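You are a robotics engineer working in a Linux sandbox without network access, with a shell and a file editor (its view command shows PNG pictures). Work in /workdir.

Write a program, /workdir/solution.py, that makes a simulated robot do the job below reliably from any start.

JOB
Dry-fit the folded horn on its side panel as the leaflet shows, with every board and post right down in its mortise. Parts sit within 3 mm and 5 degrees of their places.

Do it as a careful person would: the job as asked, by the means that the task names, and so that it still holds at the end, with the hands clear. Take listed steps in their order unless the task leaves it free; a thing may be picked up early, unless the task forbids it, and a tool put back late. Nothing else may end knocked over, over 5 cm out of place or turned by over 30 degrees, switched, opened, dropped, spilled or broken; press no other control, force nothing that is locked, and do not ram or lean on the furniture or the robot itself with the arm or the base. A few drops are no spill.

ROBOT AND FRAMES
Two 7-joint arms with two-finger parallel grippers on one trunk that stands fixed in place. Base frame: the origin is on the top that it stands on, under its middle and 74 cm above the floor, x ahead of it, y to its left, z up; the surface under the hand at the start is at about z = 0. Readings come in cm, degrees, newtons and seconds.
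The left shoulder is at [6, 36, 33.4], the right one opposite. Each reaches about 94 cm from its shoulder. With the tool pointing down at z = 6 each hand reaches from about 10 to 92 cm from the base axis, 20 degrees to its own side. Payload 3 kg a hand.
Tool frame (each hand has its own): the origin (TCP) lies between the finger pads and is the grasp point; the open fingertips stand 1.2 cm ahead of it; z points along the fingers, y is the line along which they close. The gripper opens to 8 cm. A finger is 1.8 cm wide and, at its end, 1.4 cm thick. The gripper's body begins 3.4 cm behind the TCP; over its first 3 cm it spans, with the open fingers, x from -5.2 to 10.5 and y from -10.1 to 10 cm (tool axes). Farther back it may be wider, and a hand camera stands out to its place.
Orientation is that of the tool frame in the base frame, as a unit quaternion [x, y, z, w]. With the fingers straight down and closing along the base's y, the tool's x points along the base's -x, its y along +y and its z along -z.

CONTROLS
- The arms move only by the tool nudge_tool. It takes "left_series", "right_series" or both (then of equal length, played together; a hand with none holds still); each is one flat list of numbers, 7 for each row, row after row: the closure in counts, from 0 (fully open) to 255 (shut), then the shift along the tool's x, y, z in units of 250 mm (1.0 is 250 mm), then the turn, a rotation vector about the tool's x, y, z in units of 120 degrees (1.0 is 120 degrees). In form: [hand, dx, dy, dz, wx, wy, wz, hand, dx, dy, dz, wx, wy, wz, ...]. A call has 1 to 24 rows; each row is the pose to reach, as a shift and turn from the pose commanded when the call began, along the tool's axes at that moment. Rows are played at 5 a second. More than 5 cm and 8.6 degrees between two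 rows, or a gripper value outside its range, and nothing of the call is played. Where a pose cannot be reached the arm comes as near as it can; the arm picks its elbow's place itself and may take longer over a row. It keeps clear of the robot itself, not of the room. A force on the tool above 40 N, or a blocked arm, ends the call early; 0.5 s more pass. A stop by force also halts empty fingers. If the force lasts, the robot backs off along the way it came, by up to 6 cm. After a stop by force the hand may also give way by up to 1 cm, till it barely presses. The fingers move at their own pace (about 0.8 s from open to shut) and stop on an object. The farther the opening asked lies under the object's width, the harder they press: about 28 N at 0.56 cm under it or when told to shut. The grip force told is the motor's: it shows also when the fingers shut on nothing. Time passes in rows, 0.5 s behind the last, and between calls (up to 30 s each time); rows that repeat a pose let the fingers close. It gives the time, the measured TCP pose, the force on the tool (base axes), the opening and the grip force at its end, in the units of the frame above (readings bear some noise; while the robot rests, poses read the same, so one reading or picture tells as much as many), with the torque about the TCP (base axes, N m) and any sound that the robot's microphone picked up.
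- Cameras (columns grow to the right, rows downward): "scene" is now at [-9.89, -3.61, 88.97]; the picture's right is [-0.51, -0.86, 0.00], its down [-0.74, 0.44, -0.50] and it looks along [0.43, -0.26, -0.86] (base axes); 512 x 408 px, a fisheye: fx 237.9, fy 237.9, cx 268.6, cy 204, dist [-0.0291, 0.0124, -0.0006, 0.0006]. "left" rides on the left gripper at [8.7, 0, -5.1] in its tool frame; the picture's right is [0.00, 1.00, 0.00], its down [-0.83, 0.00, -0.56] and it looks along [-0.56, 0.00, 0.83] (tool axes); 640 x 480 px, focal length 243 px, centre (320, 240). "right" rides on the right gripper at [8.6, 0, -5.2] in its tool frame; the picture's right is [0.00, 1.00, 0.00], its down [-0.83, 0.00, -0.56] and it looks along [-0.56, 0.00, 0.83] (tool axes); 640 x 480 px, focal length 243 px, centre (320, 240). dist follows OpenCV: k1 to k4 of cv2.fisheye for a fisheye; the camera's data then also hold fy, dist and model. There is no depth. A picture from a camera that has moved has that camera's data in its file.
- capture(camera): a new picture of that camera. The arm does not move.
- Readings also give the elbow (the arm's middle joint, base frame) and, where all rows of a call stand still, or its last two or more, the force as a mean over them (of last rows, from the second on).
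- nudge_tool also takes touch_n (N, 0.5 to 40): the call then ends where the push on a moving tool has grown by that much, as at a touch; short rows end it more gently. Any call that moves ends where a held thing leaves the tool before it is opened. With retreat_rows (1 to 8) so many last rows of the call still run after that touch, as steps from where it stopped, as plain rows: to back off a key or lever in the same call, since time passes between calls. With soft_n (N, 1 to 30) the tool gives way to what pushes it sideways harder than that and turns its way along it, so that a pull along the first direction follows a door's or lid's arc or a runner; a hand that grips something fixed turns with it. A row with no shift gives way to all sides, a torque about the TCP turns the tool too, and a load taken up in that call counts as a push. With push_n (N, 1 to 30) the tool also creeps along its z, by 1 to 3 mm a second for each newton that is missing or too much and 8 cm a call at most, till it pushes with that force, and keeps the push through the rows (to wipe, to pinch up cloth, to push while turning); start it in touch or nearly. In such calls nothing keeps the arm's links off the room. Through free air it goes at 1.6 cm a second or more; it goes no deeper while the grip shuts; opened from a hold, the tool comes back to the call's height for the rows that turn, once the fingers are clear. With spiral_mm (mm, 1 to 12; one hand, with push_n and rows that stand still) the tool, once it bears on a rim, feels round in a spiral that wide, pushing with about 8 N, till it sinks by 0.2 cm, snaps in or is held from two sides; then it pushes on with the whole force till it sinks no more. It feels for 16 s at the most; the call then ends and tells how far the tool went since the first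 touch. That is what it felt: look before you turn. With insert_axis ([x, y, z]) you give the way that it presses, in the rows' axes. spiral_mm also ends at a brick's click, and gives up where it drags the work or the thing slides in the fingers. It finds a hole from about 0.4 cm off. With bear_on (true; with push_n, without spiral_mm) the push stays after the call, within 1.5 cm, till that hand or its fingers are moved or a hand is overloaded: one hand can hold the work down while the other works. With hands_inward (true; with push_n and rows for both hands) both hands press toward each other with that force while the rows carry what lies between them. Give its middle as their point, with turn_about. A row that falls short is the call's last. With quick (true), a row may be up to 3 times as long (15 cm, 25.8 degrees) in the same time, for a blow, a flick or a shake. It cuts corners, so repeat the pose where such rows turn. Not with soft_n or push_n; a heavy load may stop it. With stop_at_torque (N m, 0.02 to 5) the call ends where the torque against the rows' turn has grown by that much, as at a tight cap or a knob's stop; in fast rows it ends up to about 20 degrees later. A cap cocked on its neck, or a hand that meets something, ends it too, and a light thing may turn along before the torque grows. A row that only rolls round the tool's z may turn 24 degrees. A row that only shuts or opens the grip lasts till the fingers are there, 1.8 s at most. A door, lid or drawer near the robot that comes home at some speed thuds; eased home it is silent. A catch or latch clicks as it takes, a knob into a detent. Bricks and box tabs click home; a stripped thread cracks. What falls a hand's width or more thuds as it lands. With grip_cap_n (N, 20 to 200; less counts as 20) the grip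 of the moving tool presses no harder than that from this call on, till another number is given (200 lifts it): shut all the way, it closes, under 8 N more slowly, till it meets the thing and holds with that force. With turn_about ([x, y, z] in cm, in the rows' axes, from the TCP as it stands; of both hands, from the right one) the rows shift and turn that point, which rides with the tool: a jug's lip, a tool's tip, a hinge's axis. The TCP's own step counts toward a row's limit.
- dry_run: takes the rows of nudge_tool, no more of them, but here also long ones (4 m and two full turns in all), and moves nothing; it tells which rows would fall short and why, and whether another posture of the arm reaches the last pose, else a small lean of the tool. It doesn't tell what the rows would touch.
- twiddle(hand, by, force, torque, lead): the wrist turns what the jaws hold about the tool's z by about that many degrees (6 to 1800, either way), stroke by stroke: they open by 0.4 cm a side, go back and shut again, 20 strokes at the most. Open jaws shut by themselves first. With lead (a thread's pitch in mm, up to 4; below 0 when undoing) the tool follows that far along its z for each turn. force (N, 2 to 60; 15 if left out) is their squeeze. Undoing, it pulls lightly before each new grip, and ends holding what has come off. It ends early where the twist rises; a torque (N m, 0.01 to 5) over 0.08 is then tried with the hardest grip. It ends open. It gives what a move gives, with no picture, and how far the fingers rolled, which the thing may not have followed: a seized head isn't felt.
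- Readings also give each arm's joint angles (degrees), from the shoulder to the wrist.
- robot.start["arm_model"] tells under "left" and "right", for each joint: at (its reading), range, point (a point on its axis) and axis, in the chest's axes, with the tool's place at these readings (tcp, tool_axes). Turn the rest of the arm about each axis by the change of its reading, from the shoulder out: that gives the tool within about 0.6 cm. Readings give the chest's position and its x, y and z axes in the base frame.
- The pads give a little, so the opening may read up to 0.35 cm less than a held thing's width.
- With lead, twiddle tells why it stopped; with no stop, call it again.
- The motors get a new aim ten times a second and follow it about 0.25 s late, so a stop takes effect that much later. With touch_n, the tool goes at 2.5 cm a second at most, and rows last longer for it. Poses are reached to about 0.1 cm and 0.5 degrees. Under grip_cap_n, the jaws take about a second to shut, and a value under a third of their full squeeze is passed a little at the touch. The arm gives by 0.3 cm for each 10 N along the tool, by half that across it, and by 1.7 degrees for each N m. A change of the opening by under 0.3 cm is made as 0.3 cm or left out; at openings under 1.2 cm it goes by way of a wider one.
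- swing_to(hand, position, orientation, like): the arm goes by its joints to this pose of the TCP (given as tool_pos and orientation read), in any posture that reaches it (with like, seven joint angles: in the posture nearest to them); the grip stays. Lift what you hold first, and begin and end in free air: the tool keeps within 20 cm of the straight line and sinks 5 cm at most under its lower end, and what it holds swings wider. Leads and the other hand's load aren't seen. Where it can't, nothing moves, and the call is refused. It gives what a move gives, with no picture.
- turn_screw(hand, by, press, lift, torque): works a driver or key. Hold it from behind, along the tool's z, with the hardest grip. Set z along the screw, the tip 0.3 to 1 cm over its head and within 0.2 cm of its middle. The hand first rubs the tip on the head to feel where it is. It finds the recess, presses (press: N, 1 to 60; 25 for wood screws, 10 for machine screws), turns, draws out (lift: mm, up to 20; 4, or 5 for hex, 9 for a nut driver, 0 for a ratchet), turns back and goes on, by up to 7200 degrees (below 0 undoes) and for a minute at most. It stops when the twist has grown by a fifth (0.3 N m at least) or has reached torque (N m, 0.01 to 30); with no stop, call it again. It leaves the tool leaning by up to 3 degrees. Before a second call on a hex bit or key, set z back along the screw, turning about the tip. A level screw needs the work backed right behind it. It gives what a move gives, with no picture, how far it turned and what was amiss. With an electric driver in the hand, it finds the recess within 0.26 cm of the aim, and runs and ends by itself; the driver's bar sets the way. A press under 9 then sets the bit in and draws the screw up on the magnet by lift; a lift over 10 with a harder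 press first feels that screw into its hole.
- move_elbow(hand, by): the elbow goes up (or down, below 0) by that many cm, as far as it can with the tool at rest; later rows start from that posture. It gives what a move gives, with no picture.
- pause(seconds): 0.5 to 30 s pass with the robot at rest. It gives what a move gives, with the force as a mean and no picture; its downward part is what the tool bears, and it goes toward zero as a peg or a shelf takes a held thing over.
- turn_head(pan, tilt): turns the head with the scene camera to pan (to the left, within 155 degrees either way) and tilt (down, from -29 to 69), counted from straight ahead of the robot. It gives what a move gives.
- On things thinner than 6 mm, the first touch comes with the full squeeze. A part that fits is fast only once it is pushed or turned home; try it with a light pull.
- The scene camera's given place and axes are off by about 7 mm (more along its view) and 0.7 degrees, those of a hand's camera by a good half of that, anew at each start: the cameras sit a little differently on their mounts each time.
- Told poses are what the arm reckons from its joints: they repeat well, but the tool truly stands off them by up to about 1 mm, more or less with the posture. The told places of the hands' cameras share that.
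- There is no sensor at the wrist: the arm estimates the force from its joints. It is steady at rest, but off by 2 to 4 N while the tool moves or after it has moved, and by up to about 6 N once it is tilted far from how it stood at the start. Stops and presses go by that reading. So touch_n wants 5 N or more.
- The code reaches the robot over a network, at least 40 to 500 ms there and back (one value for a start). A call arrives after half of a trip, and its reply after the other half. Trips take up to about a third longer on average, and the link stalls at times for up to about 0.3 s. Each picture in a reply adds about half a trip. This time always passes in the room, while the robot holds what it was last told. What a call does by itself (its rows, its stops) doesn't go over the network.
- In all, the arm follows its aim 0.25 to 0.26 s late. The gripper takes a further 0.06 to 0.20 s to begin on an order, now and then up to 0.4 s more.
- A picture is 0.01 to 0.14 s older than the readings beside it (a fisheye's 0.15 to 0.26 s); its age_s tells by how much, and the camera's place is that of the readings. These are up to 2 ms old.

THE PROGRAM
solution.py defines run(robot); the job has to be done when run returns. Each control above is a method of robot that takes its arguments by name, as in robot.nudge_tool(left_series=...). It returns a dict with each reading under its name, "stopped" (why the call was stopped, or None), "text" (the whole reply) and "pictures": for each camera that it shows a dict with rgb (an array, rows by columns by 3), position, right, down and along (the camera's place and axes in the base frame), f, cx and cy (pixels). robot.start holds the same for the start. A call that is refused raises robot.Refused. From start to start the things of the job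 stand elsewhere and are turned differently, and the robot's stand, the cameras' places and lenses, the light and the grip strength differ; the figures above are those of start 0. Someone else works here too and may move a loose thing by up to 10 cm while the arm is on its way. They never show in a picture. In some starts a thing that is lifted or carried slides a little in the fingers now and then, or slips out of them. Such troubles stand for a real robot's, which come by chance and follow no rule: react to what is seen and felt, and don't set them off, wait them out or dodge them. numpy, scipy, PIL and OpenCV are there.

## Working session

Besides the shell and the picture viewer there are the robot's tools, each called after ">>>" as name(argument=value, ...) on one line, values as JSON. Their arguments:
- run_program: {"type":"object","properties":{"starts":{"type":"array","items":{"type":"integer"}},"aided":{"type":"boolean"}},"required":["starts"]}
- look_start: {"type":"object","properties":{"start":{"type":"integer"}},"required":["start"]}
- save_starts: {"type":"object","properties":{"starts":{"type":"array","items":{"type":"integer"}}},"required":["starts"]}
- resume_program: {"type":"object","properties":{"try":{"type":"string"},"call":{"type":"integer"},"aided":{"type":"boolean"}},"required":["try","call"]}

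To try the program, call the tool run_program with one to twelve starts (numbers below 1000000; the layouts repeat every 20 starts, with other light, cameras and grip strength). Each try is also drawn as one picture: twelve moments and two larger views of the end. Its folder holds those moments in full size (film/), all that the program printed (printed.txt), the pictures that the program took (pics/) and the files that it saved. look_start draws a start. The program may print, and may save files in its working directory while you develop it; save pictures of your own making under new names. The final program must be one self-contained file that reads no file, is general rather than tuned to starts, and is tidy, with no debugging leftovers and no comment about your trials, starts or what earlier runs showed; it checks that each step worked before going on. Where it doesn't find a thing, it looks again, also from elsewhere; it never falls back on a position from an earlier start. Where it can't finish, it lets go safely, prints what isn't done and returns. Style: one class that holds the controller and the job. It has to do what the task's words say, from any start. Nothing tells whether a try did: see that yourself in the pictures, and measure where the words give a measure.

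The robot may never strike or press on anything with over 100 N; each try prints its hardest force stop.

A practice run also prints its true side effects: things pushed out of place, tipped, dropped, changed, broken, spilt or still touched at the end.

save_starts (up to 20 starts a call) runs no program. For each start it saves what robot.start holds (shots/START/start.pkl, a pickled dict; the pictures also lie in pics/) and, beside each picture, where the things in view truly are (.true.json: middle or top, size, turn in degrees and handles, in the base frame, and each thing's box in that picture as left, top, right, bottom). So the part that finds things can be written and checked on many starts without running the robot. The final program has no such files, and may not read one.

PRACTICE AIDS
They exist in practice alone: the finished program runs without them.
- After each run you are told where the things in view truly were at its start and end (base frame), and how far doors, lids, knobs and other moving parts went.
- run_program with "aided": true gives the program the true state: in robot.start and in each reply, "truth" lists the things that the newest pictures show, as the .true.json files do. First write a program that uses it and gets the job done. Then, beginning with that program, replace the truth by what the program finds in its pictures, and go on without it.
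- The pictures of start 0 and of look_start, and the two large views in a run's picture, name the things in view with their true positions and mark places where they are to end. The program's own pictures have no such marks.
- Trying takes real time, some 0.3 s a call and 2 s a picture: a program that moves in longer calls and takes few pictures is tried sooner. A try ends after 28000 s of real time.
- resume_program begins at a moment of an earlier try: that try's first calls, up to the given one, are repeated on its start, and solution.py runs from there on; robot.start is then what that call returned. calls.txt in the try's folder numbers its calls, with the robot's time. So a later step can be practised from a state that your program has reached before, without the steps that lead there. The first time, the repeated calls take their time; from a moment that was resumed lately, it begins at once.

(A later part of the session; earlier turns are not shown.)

```bash
cd /workdir/dev; ls; cat clean.py; diff sol.py sol_v8b.py && echo same; wc -l sol.py
```

```text
ba0.py
ba1.npy
ba1.py
build.sh
clean.py
d1.txt
d2.txt
det.py
e.py
ed1.py
edlib.py
ev.sh
exp1.py
exp2.py
exp3.py
exp4.py
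exp5.py
final_v6.py
final_v8.py
flt.py
ik0.py
last.sh
lib0.py
mv.py
n.sh
off.pkl
old.py
plan0.py
raw.sh
res.py
rp.py
sol.py
sol_v1.py
sol_v2.py
sol_v3.py
sol_v4.py
sol_v5a.py
sol_v5b.py
sol_v6.py
sol_v7a.py
sol_v7b.py
sol_v7c.py
sol_v7d.py
sol_v7e.py
sol_v8a.py
sol_v8b.py
stats.py
t_air.py
t_cal.py
t_col.py
t_dbg.py
t_dbg2.py
t_dbg3.py
t_dead.py
t_drift.py
t_f3.py
t_face.py
t_find.py
t_find2.py
t_g.py
t_hand.py
t_hand2.py
t_ho.py
t_ho2.py
t_hover.py
t_k2.py
t_knock.py
t_lag.py
t_nb.py
t_off.py
t_panel.py
t_ph.py
t_pin.py
t_plan.py
t_plan2.py
t_post.py
t_prof.py
t_pv.py
t_retry.py
t_room.py
t_sim.py
t_stock.py
t_surv.py
t_surv0.py
t_sw.py
t_sw2.py
t_wall.py
u.py
v1.py
wall.py
wrap.py
wrap_aided.py
x1.py
x2.py
xa.py
xd.py
xe.py
xg.py
xk.py
xl.py
xm.py
xs.py
xt.py
xv.py
import re, subprocess, sys
s = open('/workdir/dev/sol.py').read()
s = s.replace('''    def note(self, *items):
        pass

''', '')
s = re.sub(r'^ *self\.note\(.*\)\n', '', s, flags=re.M)
s = s.replace(''' for way in ways],
                                      how=(ways[0][1], flip, *ways[0][2:], depth))''', ' for way in ways])')
assert 'note(' not in s and 'plan.how' not in s and 'how=(' not in s
open('/workdir/solution.py', 'w').write(s)
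print(subprocess.run([sys.executable, '-c', 'import solution; print("clean built")'], cwd='/workdir', capture_output=True, text=True))
same
1797 sol.py
```

```bash
cd /workdir/dev; python3 clean.py; wc -l ../solution.py; sed -n 1,420p ../solution.py
```

```text
1777 ../solution.py
"""Dry-fit the folded horn: set eight boards and two posts into the mortises of the side panel.

Lengths are in cm and angles in degrees; poses are 4 x 4 matrices. The panel's frame lies in the
middle of its top, x toward the spine's mortise. A part's frame lies in the middle of its foot,
x along the board and z up.
"""
import contextlib
import dataclasses
import functools
import itertools
from collections import Counter
from types import SimpleNamespace

import cv2
import numpy as np
from numpy.linalg import inv, norm
from scipy.optimize import least_squares
from scipy.spatial import KDTree
from scipy.spatial.transform import Rotation

PANEL_SIZE = (22.0, 30.0, 1.5)
HEIGHT, THICKNESS, TENON, SHOULDER = 8.7, 0.9, 0.6, 2.0
POST_RADIUS, PIN_RADIUS = 0.9, 0.475
# Shading makes a lying post look slimmer by this much on each side.
SHADED_FLANK = 0.09
BAFFLE_HOLE = (5.4, 2.4)
RACK_FLOOR = -0.9
BACK_WALL, SIDE_WALL = 36.0, -50.0
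# The racks, the panel and the two halves of the tray beside the kit: middle, half size and height over the panel's top.
PLATFORMS = (((0, 28), (14, 7.5), -0.3), ((0, -28), (14, 7.5), -0.3), ((0, 0), (11, 15), 0.0),
             ((0, 48.5), (14, 4.5), 0.5), ((0, 68.5), (14, 15.5), 2.3))
LENGTHS = {"spine": 26.6, "long divider": 16.4, "medium divider": 14.0, "short divider": 11.5,
           "deflector": 7.6, "post": 0.0, "baffle": 18.0, "end board": 20.6}
# The leaflet's steps in their order: the part and its mortise on the panel (x, y, turn).
STEPS = (
    ("spine", (9.85, 0.0, 90.0)),
    ("long divider", (-1.11, 5.95, 0.0)),
    ("medium divider", (2.26, 2.10, 5.0)),
    ("short divider", (-3.52, -3.57, 5.0)),
    ("deflector", (6.10, -10.10, 45.0)),
    ("post", (3.5, 9.9, 0.0)),
    ("post", (-5.5, -9.0, 0.0)),
    ("baffle", (-9.85, 4.32, 90.0)),
    ("end board", (0.0, 13.85, 0.0)),
    ("end board", (0.0, -13.85, 0.0)),
)

HANDS = ("right", "left")
MIDDLE = np.array([[1, 0, 0, 0], [0, 1, 0, 0], [0, 0, 1, HEIGHT / 2], [0, 0, 0, 1.0]])
SQUARE = np.array([(-1, -1, 0), (1, -1, 0), (1, 1, 0), (-1, 1, 0)])
ROLLS = np.tile(np.eye(4), (49, 1, 1))
ROLLS[:, :3, :3] = Rotation.from_euler("x", np.linspace(-120, 120, 49)[:, None], degrees=True).as_matrix()
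DOWN = np.diag([-1.0, 1.0, -1.0, 1.0])
GRIPPER = np.array([(0, -10, -3.4), (0, 10, -3.4), (10.5, 0, -3.4), (-5.2, 0, -3.4)])
WRIST = np.array([(0, 0, -12), (0, 0, -25)])
UNDERSIDE = np.array([(x, y, -3.4) for x in np.arange(-5.2, 10.5, 0.4) for y in np.arange(-10.2, 10.3, 0.6)
                      if abs(x) < 2.5 or abs(y) < 2.0])
BODY = np.vstack([UNDERSIDE - (0, 0, back) for back in (0, 1.5, 3, 4.5, 6)])
FINGERS = np.array([(x, share * back, z) for x in (-1.1, 0, 1.1) for share in (-1, -0.65, -0.3, 0.3, 0.65, 1)
                    for z, back in ((1.2, 1.4), (-0.45, 1.7), (-1.3, 2.05), (-2.1, 2.4), (-2.6, 2.4))])
MAST = (0.0, 0.0)
PARK_AZIMUTH = {"right": 0.0, "left": 40.0}
PARK_RADIUS, PARK_HEIGHT = 40.0, {"right": 62.0, "left": 40.0}
GRIP_DEPTHS = (2.7, 2.3, 1.9, 1.5)
FINGER_GAPS = (0.6, 0.4, 0.22)
CARRY_HEIGHT = 19.5
SLIDE_ROOM = 4.5
FULL_OPENING = 8.0
HAND_OVER_HEIGHT = 38.0
# Where the tool looks down from (ahead, aside, height, tilt): stations for a first look, and others for a second.
STATIONS = (((6, 0, 25, 25), (3, 7, 22, 25), (3, -7, 22, 25), (-3, 0, 24, 15)),
            ((9, 5, 19, 25), (9, -5, 19, 25), (0, -5, 20, 10), (0, 5, 20, 10)))
# Offsets (along, across) at which a tenon is tried in its mortise, one after the other.
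TRIALS = ((0, 0), (0.2, 0), (-0.2, 0), (0.1, 0.18), (-0.1, -0.18), (0.1, -0.18), (-0.1, 0.18), (0.4, 0), (-0.4, 0),
          (0, 0.36), (0, -0.36), (0.3, 0.18), (-0.3, -0.18), (0.3, -0.18), (-0.3, 0.18), (0.6, 0), (-0.6, 0))
# How far the gripper may ease the leaflet back if a fallen part can be reached in no other way.
LEAFLET_GIVE = 2.2
MOST_MOVES = 70


class Unfinished(Exception):
    """The job cannot be brought to its end."""


class Astray(Exception):
    """A part is not where it was taken to be."""


@dataclasses.dataclass(eq=False)
class Part:
    """A board or post: it stands in the mortise of step `seat`, stands in a rack, or has strayed.

    For the baffle, `opening` tells toward which end of its x axis the opening lies, once that is known.
    """
    name: str
    pose: np.ndarray
    seat: int = None
    stray: bool = True
    opening: int = 0
    doubtful: bool = False


def frame(x=0.0, y=0.0, z=0.0, yaw=0.0, pitch=0.0, roll=0.0):
    pose = np.eye(4)
    pose[:3, :3] = Rotation.from_euler("ZYX", [yaw, pitch, roll], degrees=True).as_matrix()
    pose[:3, 3] = x, y, z
    return pose


def numbers(pose):
    """The inverse of frame()."""
    return np.r_[pose[:3, 3], Rotation.from_matrix(pose[:3, :3]).as_euler("ZYX", degrees=True)]


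def twist(pose):
    return np.r_[pose[:3, 3], Rotation.from_matrix(pose[:3, :3]).as_rotvec(degrees=True)]


def apply(pose, points):
    return np.asarray(points, float) @ pose[:3, :3].T + pose[:3, 3]


def raised(pose, by, way=(0, 0, 1)):
    return frame(*np.multiply(way, by)) @ pose


def at_height(pose, z):
    return raised(pose, z - pose[2, 3])


def aloft(pose):
    return at_height(pose, max(CARRY_HEIGHT, pose[2, 3]))


def turned(pose, *change):
    """A part's pose after a shift and turn of its middle."""
    return pose @ MIDDLE @ frame(*change) @ inv(MIDDLE)


def lean(pose):
    return np.degrees(np.arccos(min(1, abs(pose[2, 2]))))


class HornFitter:
    def __init__(self, robot):
        self.robot = robot
        self.reading = robot.start
        self.aim = {hand: self.tool(hand) for hand in HANDS}
        self.opening = dict.fromkeys(HANDS, FULL_OPENING)
        self.parked = dict.fromkeys(HANDS, False)
        self.mount = {hand: inv(self.tool(hand)) @ self.told_pose(robot.start["pictures"][hand]) for hand in HANDS}
        self.panel = {}
        self.parts, self.slots, self.tried = [], [], []
        self.last_feet, self.patience, self.give = {}, 1, 0.0
        self.load = None
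        self.arms = {}
        for hand in HANDS:
            model = robot.start["arm_model"][hand]
            chest = np.array(robot.start["chest position"])
            home = np.eye(4)
            home[:3, :3], home[:3, 3] = np.transpose(model["tool_axes"]), chest + model["tcp"]
            axes = np.array(model["axis"])
            self.arms[hand] = SimpleNamespace(
                at=np.array(model["at"]), limits=np.array(model["range"]), home=home,
                points=chest + model["point"], axes=axes / norm(axes, axis=1)[:, None],
                shoulder=(chest + model["point"][0])[:2], sense=np.sign(axes[0, 2]))

    # ---------------------------------------------------------------- reach

    @staticmethod
    def other(hand):
        return HANDS[hand == HANDS[0]]

    def forward(self, hand, joints):
        """The tool's pose, and each joint's point and axis."""
        arm = self.arms[hand]
        turns = Rotation.from_rotvec(arm.axes * np.radians(joints - arm.at)[:, None]).as_matrix()
        chain, points, axes = np.eye(4), [], []
        for turn, point, axis in zip(turns, arm.points, arm.axes):
            points.append(apply(chain, point))
            axes.append(chain[:3, :3] @ axis)
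            link = np.eye(4)
            link[:3, :3], link[:3, 3] = turn, point - turn @ point
            chain = chain @ link
        return chain @ arm.home, np.array(points), np.array(axes)

    def polar(self, hand, position):
        dx, dy = position[:2] - self.arms[hand].shoulder
        return np.hypot(dx, dy), np.degrees(np.arctan2(dy, dx))

    def wrist_roll(self, hand, pose):
        """About where the last joint stands at this pose."""
        arm = self.arms[hand]
        roll = arm.sense * (self.polar(hand, pose[:3, 3])[1] - numbers(pose @ DOWN)[3])
        low = arm.limits[6].mean() - 180
        return (roll - low) % 360 + low

    @staticmethod
    def intrusion(points, give=0.0):
        """How far these points (panel frame) reach into the room kept free before the leaflet and the two walls."""
        x, y, z = np.transpose(points)
        leaflet = np.min([x - 15.2 - 0.58 * z, 25 - np.abs(y + 3), 27 - z], 0)
        return np.max([leaflet - give, x - BACK_WALL + 4, SIDE_WALL + 5 - y])

    def elbow_room(self, hand, joints):
        """How much nearer to the side wall the elbow may go from these joint angles."""
        if hand not in self.panel or joints is None:
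            return np.inf
        return apply(inv(self.panel[hand]), self.forward(hand, joints)[1][2])[1] - SIDE_WALL - 15.5

    def solve(self, hand, joints, pose, free=slice(None)):
        """The joint angles that give this pose after the least motion of the free joints, or None."""
        joints = np.array(joints, float)
        for _ in range(25):
            tool, points, axes = self.forward(hand, joints)
            turn = Rotation.from_matrix(pose[:3, :3] @ tool[:3, :3].T).as_rotvec()
            error = np.r_[pose[:3, 3] - tool[:3, 3], 30 * turn]
            if norm(error) < 0.03:
                return joints
            jacobian = np.c_[np.cross(axes, tool[:3, 3] - points), 30 * axes].T[:, free]
            step = np.degrees(jacobian.T @ np.linalg.solve(jacobian @ jacobian.T + 0.5 * np.eye(6), error))
            joints[free] += step * min(1, 20 / np.abs(step).max())
        return None

    def posture(self, hand, pose):
        """The joint angles that give this pose with the elbow tucked in, straight over the arm, or None."""
        azimuth = self.arms[hand].sense * self.polar(hand, pose[:3, 3])[1]
        return self.solve(hand, (azimuth, 0, 0, 140, 0, 40, self.wrist_roll(hand, pose)), pose, [0, 1, 3, 4, 5, 6])

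    def reachable(self, hand, pose):
        """Whether the arm gets there with its elbow tucked in, clear of its limits and of what stands around the kit."""
        arm, other = self.arms[hand], self.arms[self.other(hand)]
        if any(norm(apply(pose, points)[:, :2] - column, axis=1).min() < room for points, column, room in (
                (GRIPPER, arm.shoulder, 13), (GRIPPER, other.shoulder, 13), (WRIST, other.shoulder, 21.5),
                (GRIPPER, MAST, 5.5), (WRIST, MAST, 11))):
            return False
        local = inv(self.panel[hand]) @ pose
        if self.intrusion(apply(local, GRIPPER), self.give) > 0 or self.intrusion(apply(local, WRIST)) > -4:
            return False
        joints, roll, (low, high) = self.posture(hand, pose), self.wrist_roll(hand, pose), arm.limits[6]
        return bool(joints is not None and 42 < joints[3] < arm.limits[3, 1] - 2.5 and joints[5] > -3 and abs(joints[4]) < 100
                    and low + 8 < min(roll, joints[6]) and max(roll, joints[6]) < high - 8 and self.elbow_room(hand, joints) > 0)

    def route(self, hand, start, goal, load=None):
        """Poses from start to goal that keep off the shoulder, the leaflet and the wall, and turn the way the wrist can.

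        load holds the corners of a carried part, in the tool's frame.
        """
        arm = self.arms[hand]
        a, b = numbers(start @ DOWN), numbers(goal @ DOWN)
        a[3], b[3] = self.wrist_roll(hand, start), self.wrist_roll(hand, goal)
        nearest = min(self.polar(hand, a)[0], self.polar(hand, b)[0]), max(self.polar(hand, a)[0], self.polar(hand, b)[0])
        outline = GRIPPER if load is None else np.vstack([GRIPPER, load])
        count = 1 + int(max(norm(b[:3] - a[:3]) / 2, np.abs(b[3:] - a[3:]).max() / 4))
        poses = []
        for share in np.arange(1, count) / count:
            now = a + (b - a) * share
            radius, azimuth = self.polar(hand, now)
            wanted = min(nearest[0] + 12 * min(share, 1 - share), nearest[1], 36.0)
            now[:2] = arm.shoulder + (now[:2] - arm.shoulder) * max(1, wanted / radius)
            now[3] = azimuth - arm.sense * now[3]
            pose = frame(*now) @ DOWN
            if hand in self.panel:
                panel = self.panel[hand]
                for _ in range(12 * bool(arm.shoulder[1] - panel[1, 3] < SIDE_WALL + 33)):
                    if self.elbow_room(hand, self.posture(hand, pose)) > 1:
                        break
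                    pose[:3, 3] += frame(yaw=azimuth)[:3, 0]
                corners = apply(inv(panel) @ pose, outline)
                excess = (corners[:, 0] - 13.5 - 0.5 * corners[:, 2]).max()
                pose[:3, 3] -= panel[:3, 0] * np.clip(excess, 0, 40 * min(share, 1 - share))
            poses.append(pose)
        return poses + [goal]

    # ---------------------------------------------------------------- motion

    def tool(self, hand):
        pose = np.eye(4)
        pose[:3, :3] = Rotation.from_quat(self.reading[hand + "_orientation"]).as_matrix()
        pose[:3, 3] = self.reading[hand + "_tool_pos"]
        return pose

    def width(self, hand):
        return self.reading[hand + "_width"]

    def holds(self, hand, width):
        return -0.35 < self.width(hand) - width < 0.25

    @staticmethod
    def rows(start, poses, step, turn=7.5):
        """Evenly spaced poses along the way from start through the given ones, `step` cm or `turn` degrees apart at most."""
        knots = [start] + list(poses)
        legs = [twist(inv(a) @ b) for a, b in zip(knots, knots[1:])]
        ends = np.cumsum([0] + [max(norm(leg[:3]) / step, norm(leg[3:]) / turn, 1e-6) for leg in legs])
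        rows = []
        for mark in np.linspace(0, ends[-1], int(np.ceil(ends[-1])) + 1)[1:]:
            index = min(np.searchsorted(ends, mark), len(legs)) - 1
            part = legs[index] * (mark - ends[index]) / (ends[index + 1] - ends[index])
            shift = frame(*part[:3])
            shift[:3, :3] = Rotation.from_rotvec(part[3:], degrees=True).as_matrix()
            rows.append(knots[index] @ shift)
        return rows

    def move(self, hand, poses, step=4.0, rest=1, **options):
        """Take the tool through the poses at `step` cm a row; tell whether it got there unhindered."""
        return self.play(hand, self.rows(self.aim[hand], poses, step) + [poses[-1]] * rest, **options)

    def hover(self, hand, poses, **options):
        """Move through free air, and count further moves from where the tool truly comes to rest."""
        arrived = self.move(hand, poses, **options)
        self.aim[hand] = self.tool(hand)
        return arrived

    def play(self, hand, rows, **options):
        closure = round(255 * (1 - self.opening[hand] / FULL_OPENING))
        for first in range(0, len(rows), 23):
            batch = rows[first:first + 23]
            series = []
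            for row in batch:
                change = twist(inv(self.aim[hand]) @ row)
                series += [closure, *(change[:3] / 25).tolist(), *(change[3:] / 120).tolist()]
            self.reading = self.robot.nudge_tool(**{hand + "_series": series}, **options)
            self.aim[hand] = batch[-1]
            if self.reading["stopped"] or "out of reach" in self.reading["text"]:
                self.aim[hand] = self.tool(hand)
                return False
        return True

    def grip(self, hand, opening):
        self.opening[hand] = opening
        self.play(hand, [self.aim[hand]] * 3)

    def tuck(self, hand):
        """Bring the elbow back over the arm while the tool stays where it is, in free air."""
        pose = self.aim[hand]
        joints = self.posture(hand, pose)
        if joints is not None and pose[2, 3] > CARRY_HEIGHT - 2:
            with contextlib.suppress(self.robot.Refused):
                self.reading = self.robot.swing_to(hand=hand, position=pose[:3, 3].tolist(), like=joints.tolist(),
                                                   orientation=Rotation.from_matrix(pose[:3, :3]).as_quat().tolist())
                self.aim[hand] = self.tool(hand)

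    def rows_before_tuck(self, hand, rows):
        """How many of the rows can be played before the elbow drifts too far aside, or toward the wall."""
        joints = self.reading[hand + "_joint angles"]
        for count, (previous, row) in enumerate(zip([self.aim[hand]] + rows, rows)):
            drift, joints = abs(joints[2]), self.solve(hand, joints, row)
            if joints is None:
                break
            if previous[2, 3] > CARRY_HEIGHT - 2 and drift > 6 and (abs(joints[2]) > 40 or self.elbow_room(hand, joints) < 0):
                return count
        return len(rows)

    def cruise(self, hand, rows):
        """Play rows through free air, with a halt wherever the elbow has to be tucked in."""
        least = 0
        while rows:
            count = max(least, self.rows_before_tuck(hand, rows))
            if not self.play(hand, rows[:count]):
                return False
            rows, least = rows[count:], 2
            if rows:
                self.tuck(hand)
        self.aim[hand] = self.tool(hand)
        return True

    def travel(self, hand, goal, height=0.0, load=None, step=4.0):
        """Go up to `height`, across and down to the goal."""
        start = self.aim[hand]
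        over_start, over_goal = (at_height(pose, max(height, pose[2, 3])) for pose in (start, goal))
        poses = [over_start] + self.route(hand, over_start, over_goal, load) + [goal]
        arrived = self.cruise(hand, self.rows(start, poses, step) + [goal])
        if abs(self.reading[hand + "_joint angles"][2]) > 20:
            self.tuck(hand)
        return arrived

    def park_pose(self, hand, z):
        azimuth = PARK_AZIMUTH[hand]
        return frame(*self.arms[hand].shoulder, z, azimuth) @ frame(PARK_RADIUS) @ DOWN

    def park(self, hand):
        if not self.parked[hand]:
            low = self.park_pose(hand, 34.0)
            start = at_height(self.aim[hand], max(self.aim[hand][2, 3], 22.0 if hand in self.panel else 34.0))
            poses = [start] + self.route(hand, start, low) + [self.park_pose(hand, PARK_HEIGHT[hand])]
            self.cruise(hand, self.rows(self.aim[hand], poses, 4.0))
            if abs(self.reading[hand + "_joint angles"][2]) > 10:
                self.tuck(hand)
            self.parked[hand] = True

    def engage(self, hand):
        """Give this hand the bench to itself."""
        self.park(self.other(hand))
        if self.parked[hand]:
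            self.move(hand, [self.park_pose(hand, 34.0)], rest=0)
            self.parked[hand] = False

    # ---------------------------------------------------------------- pictures

    def look(self, hand):
        return self.view_of(hand, self.robot.capture(camera=hand)["pictures"][hand])

    @staticmethod
    def told_pose(picture):
        pose = np.eye(4)
        axes = np.transpose([picture[key] for key in ("right", "down", "along")])
        pose[:3, :3], pose[:3, 3] = Rotation.from_matrix(axes).as_matrix(), picture["position"]
        return pose

    def view_of(self, hand, picture):
        tool = self.tool(hand)
        image = cv2.GaussianBlur(np.asarray(picture["rgb"], np.float32), (0, 0), 0.6)
        camera = tool @ self.mount[hand]
        return SimpleNamespace(image=image, f=picture["f"], centre=np.array([picture["cx"], picture["cy"]]), tool=tool,
                               camera=camera, eye=inv(self.panel.get(hand, np.eye(4))) @ camera, gap=self.width(hand) / 2)

    @staticmethod
    def project(view, camera, points):
        local = (points - camera[:3, 3]) @ camera[:3, :3]
        return view.centre + view.f * local[..., :2] / np.maximum(local[..., 2:], 1e-3)
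```

```bash
cd /workdir; sed -n 420,800p solution.py
```

```text
        return view.centre + view.f * local[..., :2] / np.maximum(local[..., 2:], 1e-3)

    @staticmethod
    def blocked(eye, points, boxes):
        """Which points lie behind one of the boxes (low corner, high corner), seen from the eye."""
        rays = points - eye
        rays = np.where(np.abs(rays) < 1e-9, 1e-9, rays)
        hidden = np.zeros(points.shape[:-1], bool)
        for low, high in boxes:
            a, b = (np.array(low) - eye) / rays, (np.array(high) - eye) / rays
            enter, leave = np.minimum(a, b).max(-1), np.maximum(a, b).min(-1)
            hidden |= (enter < leave) & (enter < 1) & (leave > 0)
        return hidden

    def in_sight(self, view, camera, points, border=4):
        """Which points fall inside the picture and are not behind the gripper."""
        pixels = self.project(view, camera, points)
        size = np.array(view.image.shape[1::-1])
        inside = ((pixels > border) & (pixels < size - 1 - border)).all(-1)
        mount, gap = inv(view.tool) @ view.camera, view.gap
        boxes = [((-2.4, -10.5, -12), (2.4, 10.5, -3.7))]
        for near, far, low, high in ((gap + 0.06, gap + 1.7, -1.2, 1.35), (gap + 0.5, gap + 3.3, -4.5, -0.3)):
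            boxes += [((-1.15, near, low), (1.15, far, high)), ((-1.15, -far, low), (1.15, -near, high))]
        return inside & ~self.blocked(mount[:3, 3], apply(mount @ inv(camera), points), boxes)

    def flatten(self, view, plane, half, pitch):
        """The picture as it falls on a plane, `half` cm to each side at `pitch` cm a pixel, and where it is valid."""
        xs, ys = (np.arange(-reach, reach + pitch / 2, pitch) for reach in half)
        points = np.stack([*np.meshgrid(xs, ys), np.zeros((len(ys), len(xs)))], -1)
        camera = inv(plane) @ view.camera
        pixels = self.project(view, camera, points).astype(np.float32)
        image = cv2.remap(view.image, pixels, None, cv2.INTER_LINEAR, borderMode=cv2.BORDER_REPLICATE)
        return image, self.in_sight(view, camera, points)

    def trace(self, view, camera, edges, reach):
        """Find the model's edges in the picture, up to `reach` pixels from where they are expected.

        A row of edges is a point, the edge's direction and, where known, the way from light to dark.
        """
        edges = edges[self.in_sight(view, camera, edges[:, :3])]
        points = edges[:, :3]
        if not len(points):
            return points, points[:, :2], points[:, :2], np.zeros(0, bool)
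        pixels = self.project(view, camera, points)
        along = self.project(view, camera, points + 0.01 * edges[:, 3:6]) - pixels
        along /= np.maximum(norm(along, axis=1), 1e-9)[:, None]
        across = along[:, ::-1] * (1, -1)
        darkward = np.sign(((self.project(view, camera, points + 0.01 * edges[:, 6:]) - pixels) * across).sum(1))
        offsets = np.arange(-reach - 1, reach + 1.01, 0.5)
        samples = pixels[:, None] + across[:, None] * offsets[:, None]
        profile = sum(cv2.remap(view.image, (samples + side * along[:, None]).astype(np.float32), None,
                                cv2.INTER_CUBIC, borderMode=cv2.BORDER_REPLICATE) for side in (-1, 0, 1)) / 3
        slope = profile[:, 2:] - profile[:, :-2]
        score = np.where(darkward[:, None] == 0, norm(slope, axis=2) / np.sqrt(3), -darkward[:, None] * slope.mean(2))
        index = np.arange(len(points))
        best = 1 + (score[:, 1:-1] * np.exp(-0.25 * (offsets[2:-2] / reach) ** 2)).argmax(1)
        before, peak, after = (score[index, best + k] for k in (-1, 0, 1))
        shift = offsets[best + 1] + 0.25 * np.clip((before - after) / np.minimum(before - 2 * peak + after, -1e-6), -1, 1)
        found = (peak >= before) & (peak >= after) & (peak > 1.5 + 0.02 * profile.mean((1, 2)))
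        return points, pixels + across * shift[:, None], across, found

    def fit(self, views, cameras, model, spread, reaches, start=None, slack=0.8):
        """Adjust parameters till the model's edges lie on the pictures' edges.

        cameras(parameters) gives each view's camera in the model's frame, model(eye) the edges seen from
        there, and spread how far each parameter may plausibly be from zero. Returns the parameters and the
        share of the edges that was found within `slack` pixels of its place.
        """
        spread = np.array(spread, float)
        scaled = np.zeros(len(spread)) if start is None else start / spread

        def misses(scaled):
            return [((self.project(view, camera, points) - pixels) * across).sum(1)[found]
                    for view, camera, (points, pixels, across, found) in zip(views, cameras(scaled * spread), traces)]

        def residuals(scaled):
            errors = np.concatenate(misses(scaled)) / softness
            return np.r_[np.sign(errors) * np.sqrt(np.log1p(errors ** 2)), scaled]

        for reach in reaches:
            softness = max(0.4, reach / 5)
            traces = [self.trace(view, camera, model(camera[:3, 3]), reach)
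                      for view, camera in zip(views, cameras(scaled * spread))]
            scaled = least_squares(residuals, scaled, method="lm", max_nfev=15 * len(spread)).x
        expected = sum(len(trace[0]) for trace in traces)
        return scaled * spread, (np.abs(np.concatenate(misses(scaled))) < slack).sum() / max(expected, 40, 30 * len(views))

    @staticmethod
    def line(a, b, spacing, darkward=(0, 0, 0), inset=0.15):
        a, b = np.array(a, float), np.array(b, float)
        length = norm(b - a)
        shares = np.linspace(inset / length, 1 - inset / length, max(3, int(length / spacing)))
        return np.c_[a + shares[:, None] * (b - a), np.tile(np.r_[(b - a) / length, darkward], (len(shares), 1))]

    @staticmethod
    def circle(x, y, z, radius, count, darkward=0):
        angles = np.arange(count) * 2 * np.pi / count
        outward = np.c_[np.cos(angles), np.sin(angles), 0 * angles]
        return np.c_[(x, y, z) + radius * outward, np.cross((0, 0, 1), outward), darkward * outward]

    # ---------------------------------------------------------------- the panel

    @staticmethod
    def mortise_corners(name, place, slack=0.025):
        half = LENGTHS[name] / 2 - SHOULDER + slack, THICKNESS / 2 + slack, 0
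        return apply(frame(*place[:2], 0, place[2]), SQUARE * half)

    def panel_edges(self, eye):
        """Where each mortise's lit chamfer meets its wall, the foot of that wall, and the panel's outline."""
        rims = []
        for name, place in STEPS:
            if name == "post":
                rims.append(self.circle(*place[:2], 0, PIN_RADIUS + 0.02, 12, -1))
                continue
            corners = self.mortise_corners(name, place, 0.02)
            for a, b in zip(corners, np.roll(corners, -1, 0)):
                rims.append(self.line(a, b, 0.4, np.cross((0, 0, 1), (b - a) / norm(b - a)), 0.25))
        rims = np.vstack(rims)
        rims[:, 2] = -0.08
        sight = eye - rims[:, :3]
        facing = (sight * rims[:, 6:]).sum(1) / sight[:, 2]
        feet = rims[(facing > 0.012 * eye[2] + 0.15) & (facing < 1.0)]
        feet[:, 2], feet[:, 6:] = -0.58, -feet[:, 6:]
        corners = SQUARE * PANEL_SIZE / 2
        outline = [self.line(a, b, 0.5, inset=3.5) for a, b in zip(corners, np.roll(corners, -1, 0))
                   if np.cross(b - a, eye - a)[2] > 0]
        return np.vstack([rims[facing > -0.6], feet] + outline)

    def match_panel(self, view, guess, reach, turns, lifts=(0.0,), pitch=0.25):
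        """The pose near the guess at which the panel best fits the picture's red patch and dark lines, and how well."""
        half = int(20 / pitch)

        def drawing(outlines, turn):
            canvas = np.zeros((2 * half + 1, 2 * half + 1), np.uint8)
            for corners in outlines:
                pixels = apply(frame(yaw=turn), corners)[:, :2] / pitch + half
                cv2.fillConvexPoly(canvas, np.round(pixels * 16).astype(np.int32), 255, cv2.LINE_AA, 4)
            return cv2.GaussianBlur(canvas.astype(np.float32), (0, 0), 0.25 / pitch)

        mortises = [self.mortise_corners(name, place) for name, place in STEPS if name != "post"]
        patterns = {turn: (drawing(mortises, turn), drawing([SQUARE * PANEL_SIZE / 2], turn)) for turn in turns}
        best = -1.0, guess
        for lift in lifts:
            plane = guess @ frame(z=lift)
            image, valid = self.flatten(view, plane, (reach + half * pitch,) * 2, pitch)
            image = np.log(image + 8)
            size = 2 * int(1.0 / pitch) + 1
            dark = cv2.morphologyEx(image.mean(2), cv2.MORPH_BLACKHAT, np.ones((size, size), np.uint8))
            dark = np.clip(dark, 0, 0.4) * valid
            dark -= cv2.GaussianBlur(dark, (0, 0), 1.5 / pitch)
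            red = image[..., 0] - image[..., 1]
            red = np.clip(red - np.median(red[valid]), -0.03, 0.2) * valid
            grain = np.random.default_rng(0).normal(0, 0.01, dark.shape)
            for turn, pair in patterns.items():
                scores = sum(cv2.matchTemplate(np.float32(cue + grain), pattern, cv2.TM_CCOEFF_NORMED)
                             for cue, pattern in zip((dark, red), pair))
                _, score, _, (column, row) = cv2.minMaxLoc(scores)
                if score > best[0]:
                    best = score, plane @ frame(column * pitch - reach, row * pitch - reach, 0, turn)
        return best

    def find_panel(self):
        """A rough pose of the panel, from high above the bench."""
        bench = frame(40.0, 0.0, PANEL_SIZE[2])
        for hand, ahead, yaw in (("right", 0, 20), ("left", 0, -60), ("right", 8, 20), ("left", 8, -60), ("right", 4, 0)):
            self.engage(hand)
            side = self.arms[hand].shoulder
            self.travel(hand, frame(side[0] + 37 + ahead, side[1], 44, yaw, 15) @ DOWN)
            view = self.look(hand)
            score, panel = self.match_panel(view, bench, 48, range(0, 360, 4), pitch=0.4)
            if score > 0.8:
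                return self.match_panel(view, panel, 2, np.arange(-3, 3.1, 1.0))[1]
        raise Unfinished("the side panel was not found")

    def viewpoint(self, hand, x, y, z, yaw, tilt):
        """The reachable tool pose nearest to this one over the panel, or None."""
        pose = self.panel[hand] @ frame(x, y, z, yaw, tilt) @ DOWN
        radius, azimuth = self.polar(hand, pose[:3, 3])
        outward = frame(yaw=azimuth)[:3, 0] * (1 if radius < 50 else -1)
        for shift, back in itertools.product(range(12), (0, 3, 6)):
            shifted = frame(*outward * shift - self.panel[hand][:3, 0] * back) @ pose
            if self.reachable(hand, shifted):
                return shifted
        return None

    def calibrate(self, hand, rough):
        """Find how this hand's camera sits on its mount, and where this arm has to go to meet the panel."""
        self.engage(hand)
        self.panel[hand] = rough
        self.opening[hand] = FULL_OPENING
        ahead = self.polar(hand, rough[:3, 3])[1] - numbers(rough)[3]
        views, cameras = [], []
        for turn, tilt, forward, aside, z in ((0, 0, -3, -5, 18), (0, 25, 4, 5, 16), (-75, 5, -3, 0, 18), (-35, 20, 3, -4, 17),
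                                              (75, 5, -3, 0, 18), (35, 20, 3, 4, 17), (0, 10, 0, 0, 20), (50, 0, -4, 0, 21)):
            if len(views) >= 5:
                break
            x, y, _ = apply(frame(yaw=ahead + turn), (forward, aside, 0))
            pose = self.viewpoint(hand, x, y, z, ahead + turn, tilt)
            if pose is not None and self.travel(hand, pose):
                view = self.look(hand)
                camera = self.camera_over_panel(view, rough)
                if camera is not None:
                    views.append(view)
                    cameras.append(camera)
        if len(views) < 3 or not self.solve_mount(hand, views, cameras):
            raise Unfinished(f"the {hand} camera did not get a good look at the mortises")

    def camera_over_panel(self, view, rough):
        """The camera's pose in the panel's frame, from one close picture."""
        _, panel = self.match_panel(view, rough, 4, (-1.5, 0.0, 1.5), np.arange(-2.5, 2.6, 0.5), 0.2)
        camera = inv(panel) @ view.camera
        change, share = self.fit([view], lambda p: [frame(*p) @ camera], self.panel_edges, (0.5,) * 3 + (1,) * 3, (6, 4, 2))
        return frame(*change) @ camera if share > 0.5 else None

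    def solve_mount(self, hand, views, cameras):
        rough = self.panel[hand]

        def predicted(p):
            return [inv(rough @ frame(*p[6:])) @ view.camera @ frame(*p[:6]) for view in views]

        def mismatch(p):
            return np.concatenate([twist(inv(a) @ b) * (1, 1, 1, 0.3, 0.3, 0.3) for a, b in zip(predicted(p), cameras)])

        start = least_squares(mismatch, np.zeros(10), loss="soft_l1", f_scale=0.1).x
        p, share = self.fit(views, predicted, self.panel_edges, (1.0,) * 10, (3, 2), start)
        self.mount[hand], self.panel[hand] = self.mount[hand] @ frame(*p[:6]), rough @ frame(*p[6:])
        return share > 0.5

    # ---------------------------------------------------------------- the parts

    @staticmethod
    def solids(name, margin):
        """Boxes that fill a part, grown by the margin."""
        if name == "post":
            body, tenon = np.full(2, POST_RADIUS * 0.72), np.full(2, PIN_RADIUS * 0.72)
        else:
            body = np.array([LENGTHS[name], THICKNESS]) / 2
            tenon = body - (SHOULDER, 0)
        return [(np.r_[-half, low] - margin, np.r_[half, HEIGHT - low] + margin) for half, low in ((body, TENON), (tenon, 0))]

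    @staticmethod
    def outline(name, y):
        """The corners of a board's face."""
        end, step = LENGTHS[name] / 2, LENGTHS[name] / 2 - SHOULDER
        half = [(step, 0), (step, TENON), (end, TENON), (end, HEIGHT - TENON), (step, HEIGHT - TENON), (step, HEIGHT)]
        return np.array([(x, y, z) for x, z in half] + [(-x, y, z) for x, z in half[::-1]])

    def part_edges(self, name, eye, others=(), fallen=False):
        """A part's edges that show from the eye; others holds (name, pose in this part's frame) of what may hide them."""
        shoulder = HEIGHT - TENON
        if name == "post":
            bearing = np.arctan2(eye[1], eye[0]) + np.array([-1, 1]) * np.arccos(min(1, POST_RADIUS / norm(eye[:2])))
            flanks = (POST_RADIUS - SHADED_FLANK * fallen) * np.c_[np.cos(bearing), np.sin(bearing)]
            edges = [self.line((*flank, TENON), (*flank, shoulder), 0.2 - 0.1 * fallen)
                     for flank in flanks if norm(eye[:2]) > 2 * POST_RADIUS]
            for z, radius, count, way in ((HEIGHT - 0.03, PIN_RADIUS, 24, 1), (shoulder - 0.02, POST_RADIUS, 48, 1),
                                          (TENON, POST_RADIUS, 48, -1), (0.03, PIN_RADIUS, 24, -1))[:3 + fallen]:
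                ring = self.circle(0, 0, z, radius, count)
                edges.append(ring[(ring[:, :2] @ eye[:2] > radius ** 2) | (way * (eye[2] - z) > 0)])
        else:
            end, side, edges = LENGTHS[name] / 2, THICKNESS / 2, []
            step = end - SHOULDER
            for y in (-side, side):
                edges.append(self.line((-step, y, HEIGHT - 0.04), (step, y, HEIGHT - 0.04), 0.25))
            for way in (-1, 1):
                edges += [self.line((way * step, y, shoulder - 0.04), (way * end, y, shoulder - 0.04), 0.25) for y in (-side, side)]
                edges += [self.line((way * x, -side, z), (way * x, side, z), 0.06)
                          for x, z in ((step, HEIGHT - 0.02), (end, shoulder - 0.02))]
                edges += [self.line((way * end, y, TENON), (way * end, y, shoulder), 0.4) for y in (-side, side)
                          if (way * eye[0] > end) != (eye[1] / y > 1)]
            if fallen and abs(eye[1]) > 2:
                face = self.outline(name, np.sign(eye[1]) * side)
                edges = edges * bool(eye[2] - HEIGHT > 0.5 * abs(eye[1]))
                edges += [self.line(a, b, 0.25) for a, b in zip(face, np.roll(face, -1, 0))]
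        edges = np.vstack(edges)
        hidden = self.blocked(eye, edges[:, :3], self.solids(name, -0.06))
        for other, pose in others:
            hidden |= self.blocked(apply(inv(pose), eye), apply(inv(pose), edges[:, :3]), self.solids(other, 0.1))
        return edges[~hidden]

    def neighbours(self, part, pose):
        """The names of the other parts near this pose, with their poses in its frame."""
        return [(other.name, inv(pose) @ other.pose) for other in self.parts
                if other is not part and norm(other.pose[:2, 3] - pose[:2, 3]) < 25]

    def out_of_sight(self, view, points, but):
        """Which points (panel frame) a view does not show, for its frame, the gripper or the other parts."""
        hidden = ~self.in_sight(view, view.eye, points)
        for part in self.parts:
            if part is not but:
                local = inv(part.pose)
                hidden |= self.blocked(apply(local, view.eye[:3, 3]), apply(local, points), self.solids(part.name, 0.3))
        return hidden

    def locate(self, part, views, spread, reaches=(5, 3, 2)):
        """A part's pose by its edges in these views, and the share of them that was found."""
        others, fallen = self.neighbours(part, part.pose), bool(lean(part.pose) > 6)
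        if part.name == "post" and len(spread) == 6:
            spread = *spread[:3], 0.01, spread[5], spread[5]

        def cameras(p):
            return [inv(turned(part.pose, *p)) @ view.eye for view in views]

        change, share = self.fit(views, cameras, lambda eye: self.part_edges(part.name, eye, others, fallen), spread, reaches,
                                 slack=1.6 if fallen and part.name == "post" else 0.8)
        return turned(part.pose, *change), share

    @staticmethod
    def prepare(view):
        """Add maps to a view: how strongly an edge of each of eight directions runs by each pixel, and which wood it may show."""
        image = np.log(view.image + 20)
        slopes = (cv2.Sobel(image, -1, 1, 0) + 1j * cv2.Sobel(image, -1, 0, 1)) / 8
        slope = np.take_along_axis(slopes, np.abs(slopes).argmax(2)[..., None], 2)[..., 0]
        strength = np.abs(slope) ** 2 / (np.abs(slope) ** 2 + 0.015 ** 2)
        maps = [strength * (np.cos(2 * (np.angle(slope * 1j) - k * np.pi / 8)) > 0.75) for k in range(8)]
        view.edges = np.array([cv2.GaussianBlur(np.float32(one), (0, 0), 1.3) for one in maps])
        tints = -np.diff(image, axis=2)
        red, yellow = np.moveaxis(tints - np.median(tints, (0, 1)), 2, 0)
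        view.beech, view.plywood = np.minimum(red, yellow) > 0.08, np.abs(yellow - red - 0.075) < 0.045
        return view

    @staticmethod
    def pixel_index(view, pixels):
        columns, rows = np.moveaxis(np.clip(np.round(pixels), 0, np.array(view.image.shape[1::-1]) - 1).astype(int), -1, 0)
        return rows, columns

    def support(self, view, starts, ends):
        """The mean edge strength along each of these lines (panel frame)."""
        a, b = (self.project(view, view.eye, points) for points in (starts, ends))
        kinds = np.round(np.arctan2(*np.moveaxis(b - a, -1, 0)[::-1]) * 8 / np.pi).astype(int) % 8
        pixels = a[..., None, :] + (b - a)[..., None, :] * np.linspace(0.05, 0.95, 9)[:, None]
        return view.edges[(kinds[..., None], *self.pixel_index(view, pixels))].mean(-1)

    def coloured(self, views, name, points):
        """The share of the views in which each of these points (panel frame) has the colour of this part."""
        return np.mean([(view.beech if name == "post" else view.plywood)[self.pixel_index(view, self.project(view, view.eye, points))]
                        for view in views], 0)

    def straight_edges(self, views):
        """Straight edges that the views agree on and no known part explains: a frame along each, its length and its eye."""
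        heights = np.array([(z, z + rise) for z in np.arange(-1.0, 11.0, 0.25) for rise in np.arange(-7, 7.1, 0.25)
                            if -1.1 < z + rise < 14])
        for view in views:
            eye, gray = view.eye[:3, 3], np.uint8(np.clip(view.image[..., :2].mean(2), 0, 255))
            for pixels in cv2.createLineSegmentDetector(quant=1.0).detect(gray)[0].reshape(-1, 2, 2):
                rays = np.c_[(pixels - view.centre) / view.f, (1, 1)] @ view.eye[:3, :3].T
                if norm(pixels[0] - pixels[1]) < 20 or (rays[:, 2] > -0.65 * norm(rays, axis=1)).any():
                    continue
                ends = eye + rays * ((heights - eye[2]) / rays[:, 2])[..., None]
                scores = np.mean([self.support(other, ends[:, 0], ends[:, 1]) for other in views if other is not view], 0)
                scores -= 0.015 * np.abs(heights[:, 0] - heights[:, 1])
                a, b = ends[scores.argmax()]
                known = any(self.touches(a[None], part, 0.4) and self.touches(b[None], part, 0.4) for part in self.parts)
                if scores.max() > 0.25 and not known and self.in_sight(view, view.eye, np.array([a, b])).any():
                    x, y, z = b - a
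                    yield frame(*(a + b) / 2, *np.degrees([np.arctan2(y, x), -np.arctan2(z, np.hypot(x, y))])), norm(b - a), eye

    def board_guesses(self, views, name, edge, length):
        """Poses of a board that has this edge on its tenon, and how well the outline of its face fits the pictures at each."""
        spare = (LENGTHS[name] - 2 * SHOULDER - length) / 2
        if not -SHOULDER - 0.5 < spare < 0.3 * LENGTHS[name]:
            return [], []
        poses = np.vstack([edge @ ROLLS @ frame(shift, way * THICKNESS / 2, -HEIGHT)
                           for shift in (-spare, 0, spare) for way in (-1, 1)])
        corners = self.outline(name, 0)
        poses = poses[(poses[:, 2, :3] @ corners.T).min(1) + poses[:, 2, 3] > -PANEL_SIZE[2] - 0.5]
        inside = (0.6 * corners + 0.4 * MIDDLE[:3, 3]) @ poses[:, :3, :3].swapaxes(1, 2) + poses[:, None, :3, 3]
        poses = poses[self.coloured(views, name, inside).mean(1) > 0.35]
        return poses, self.outline_scores(views, name, poses)

    def tipped_guesses(self, views, part):
        """The poses that best fit the pictures if a board has tipped about its foot, each with its score."""
        half = THICKNESS / 2
        poses = np.array([part.pose @ frame(0, -side * half, TENON + lift, roll=side * roll) @ frame(0, side * half, -TENON)
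                          for side, roll, lift in itertools.product((-1, 1), np.arange(4, 92, 2), (0, 0.3))])
        scores = self.outline_scores(views, part.name, poses)
        return [(scores[best] + 0.2, part.name, poses[best]) for best in np.argsort(scores)[-4:] if scores[best] > 0.25]

    def outline_scores(self, views, name, poses):
        corners = self.outline(name, 0)
        sides = norm(corners - np.roll(corners, -1, 0), axis=1)
```

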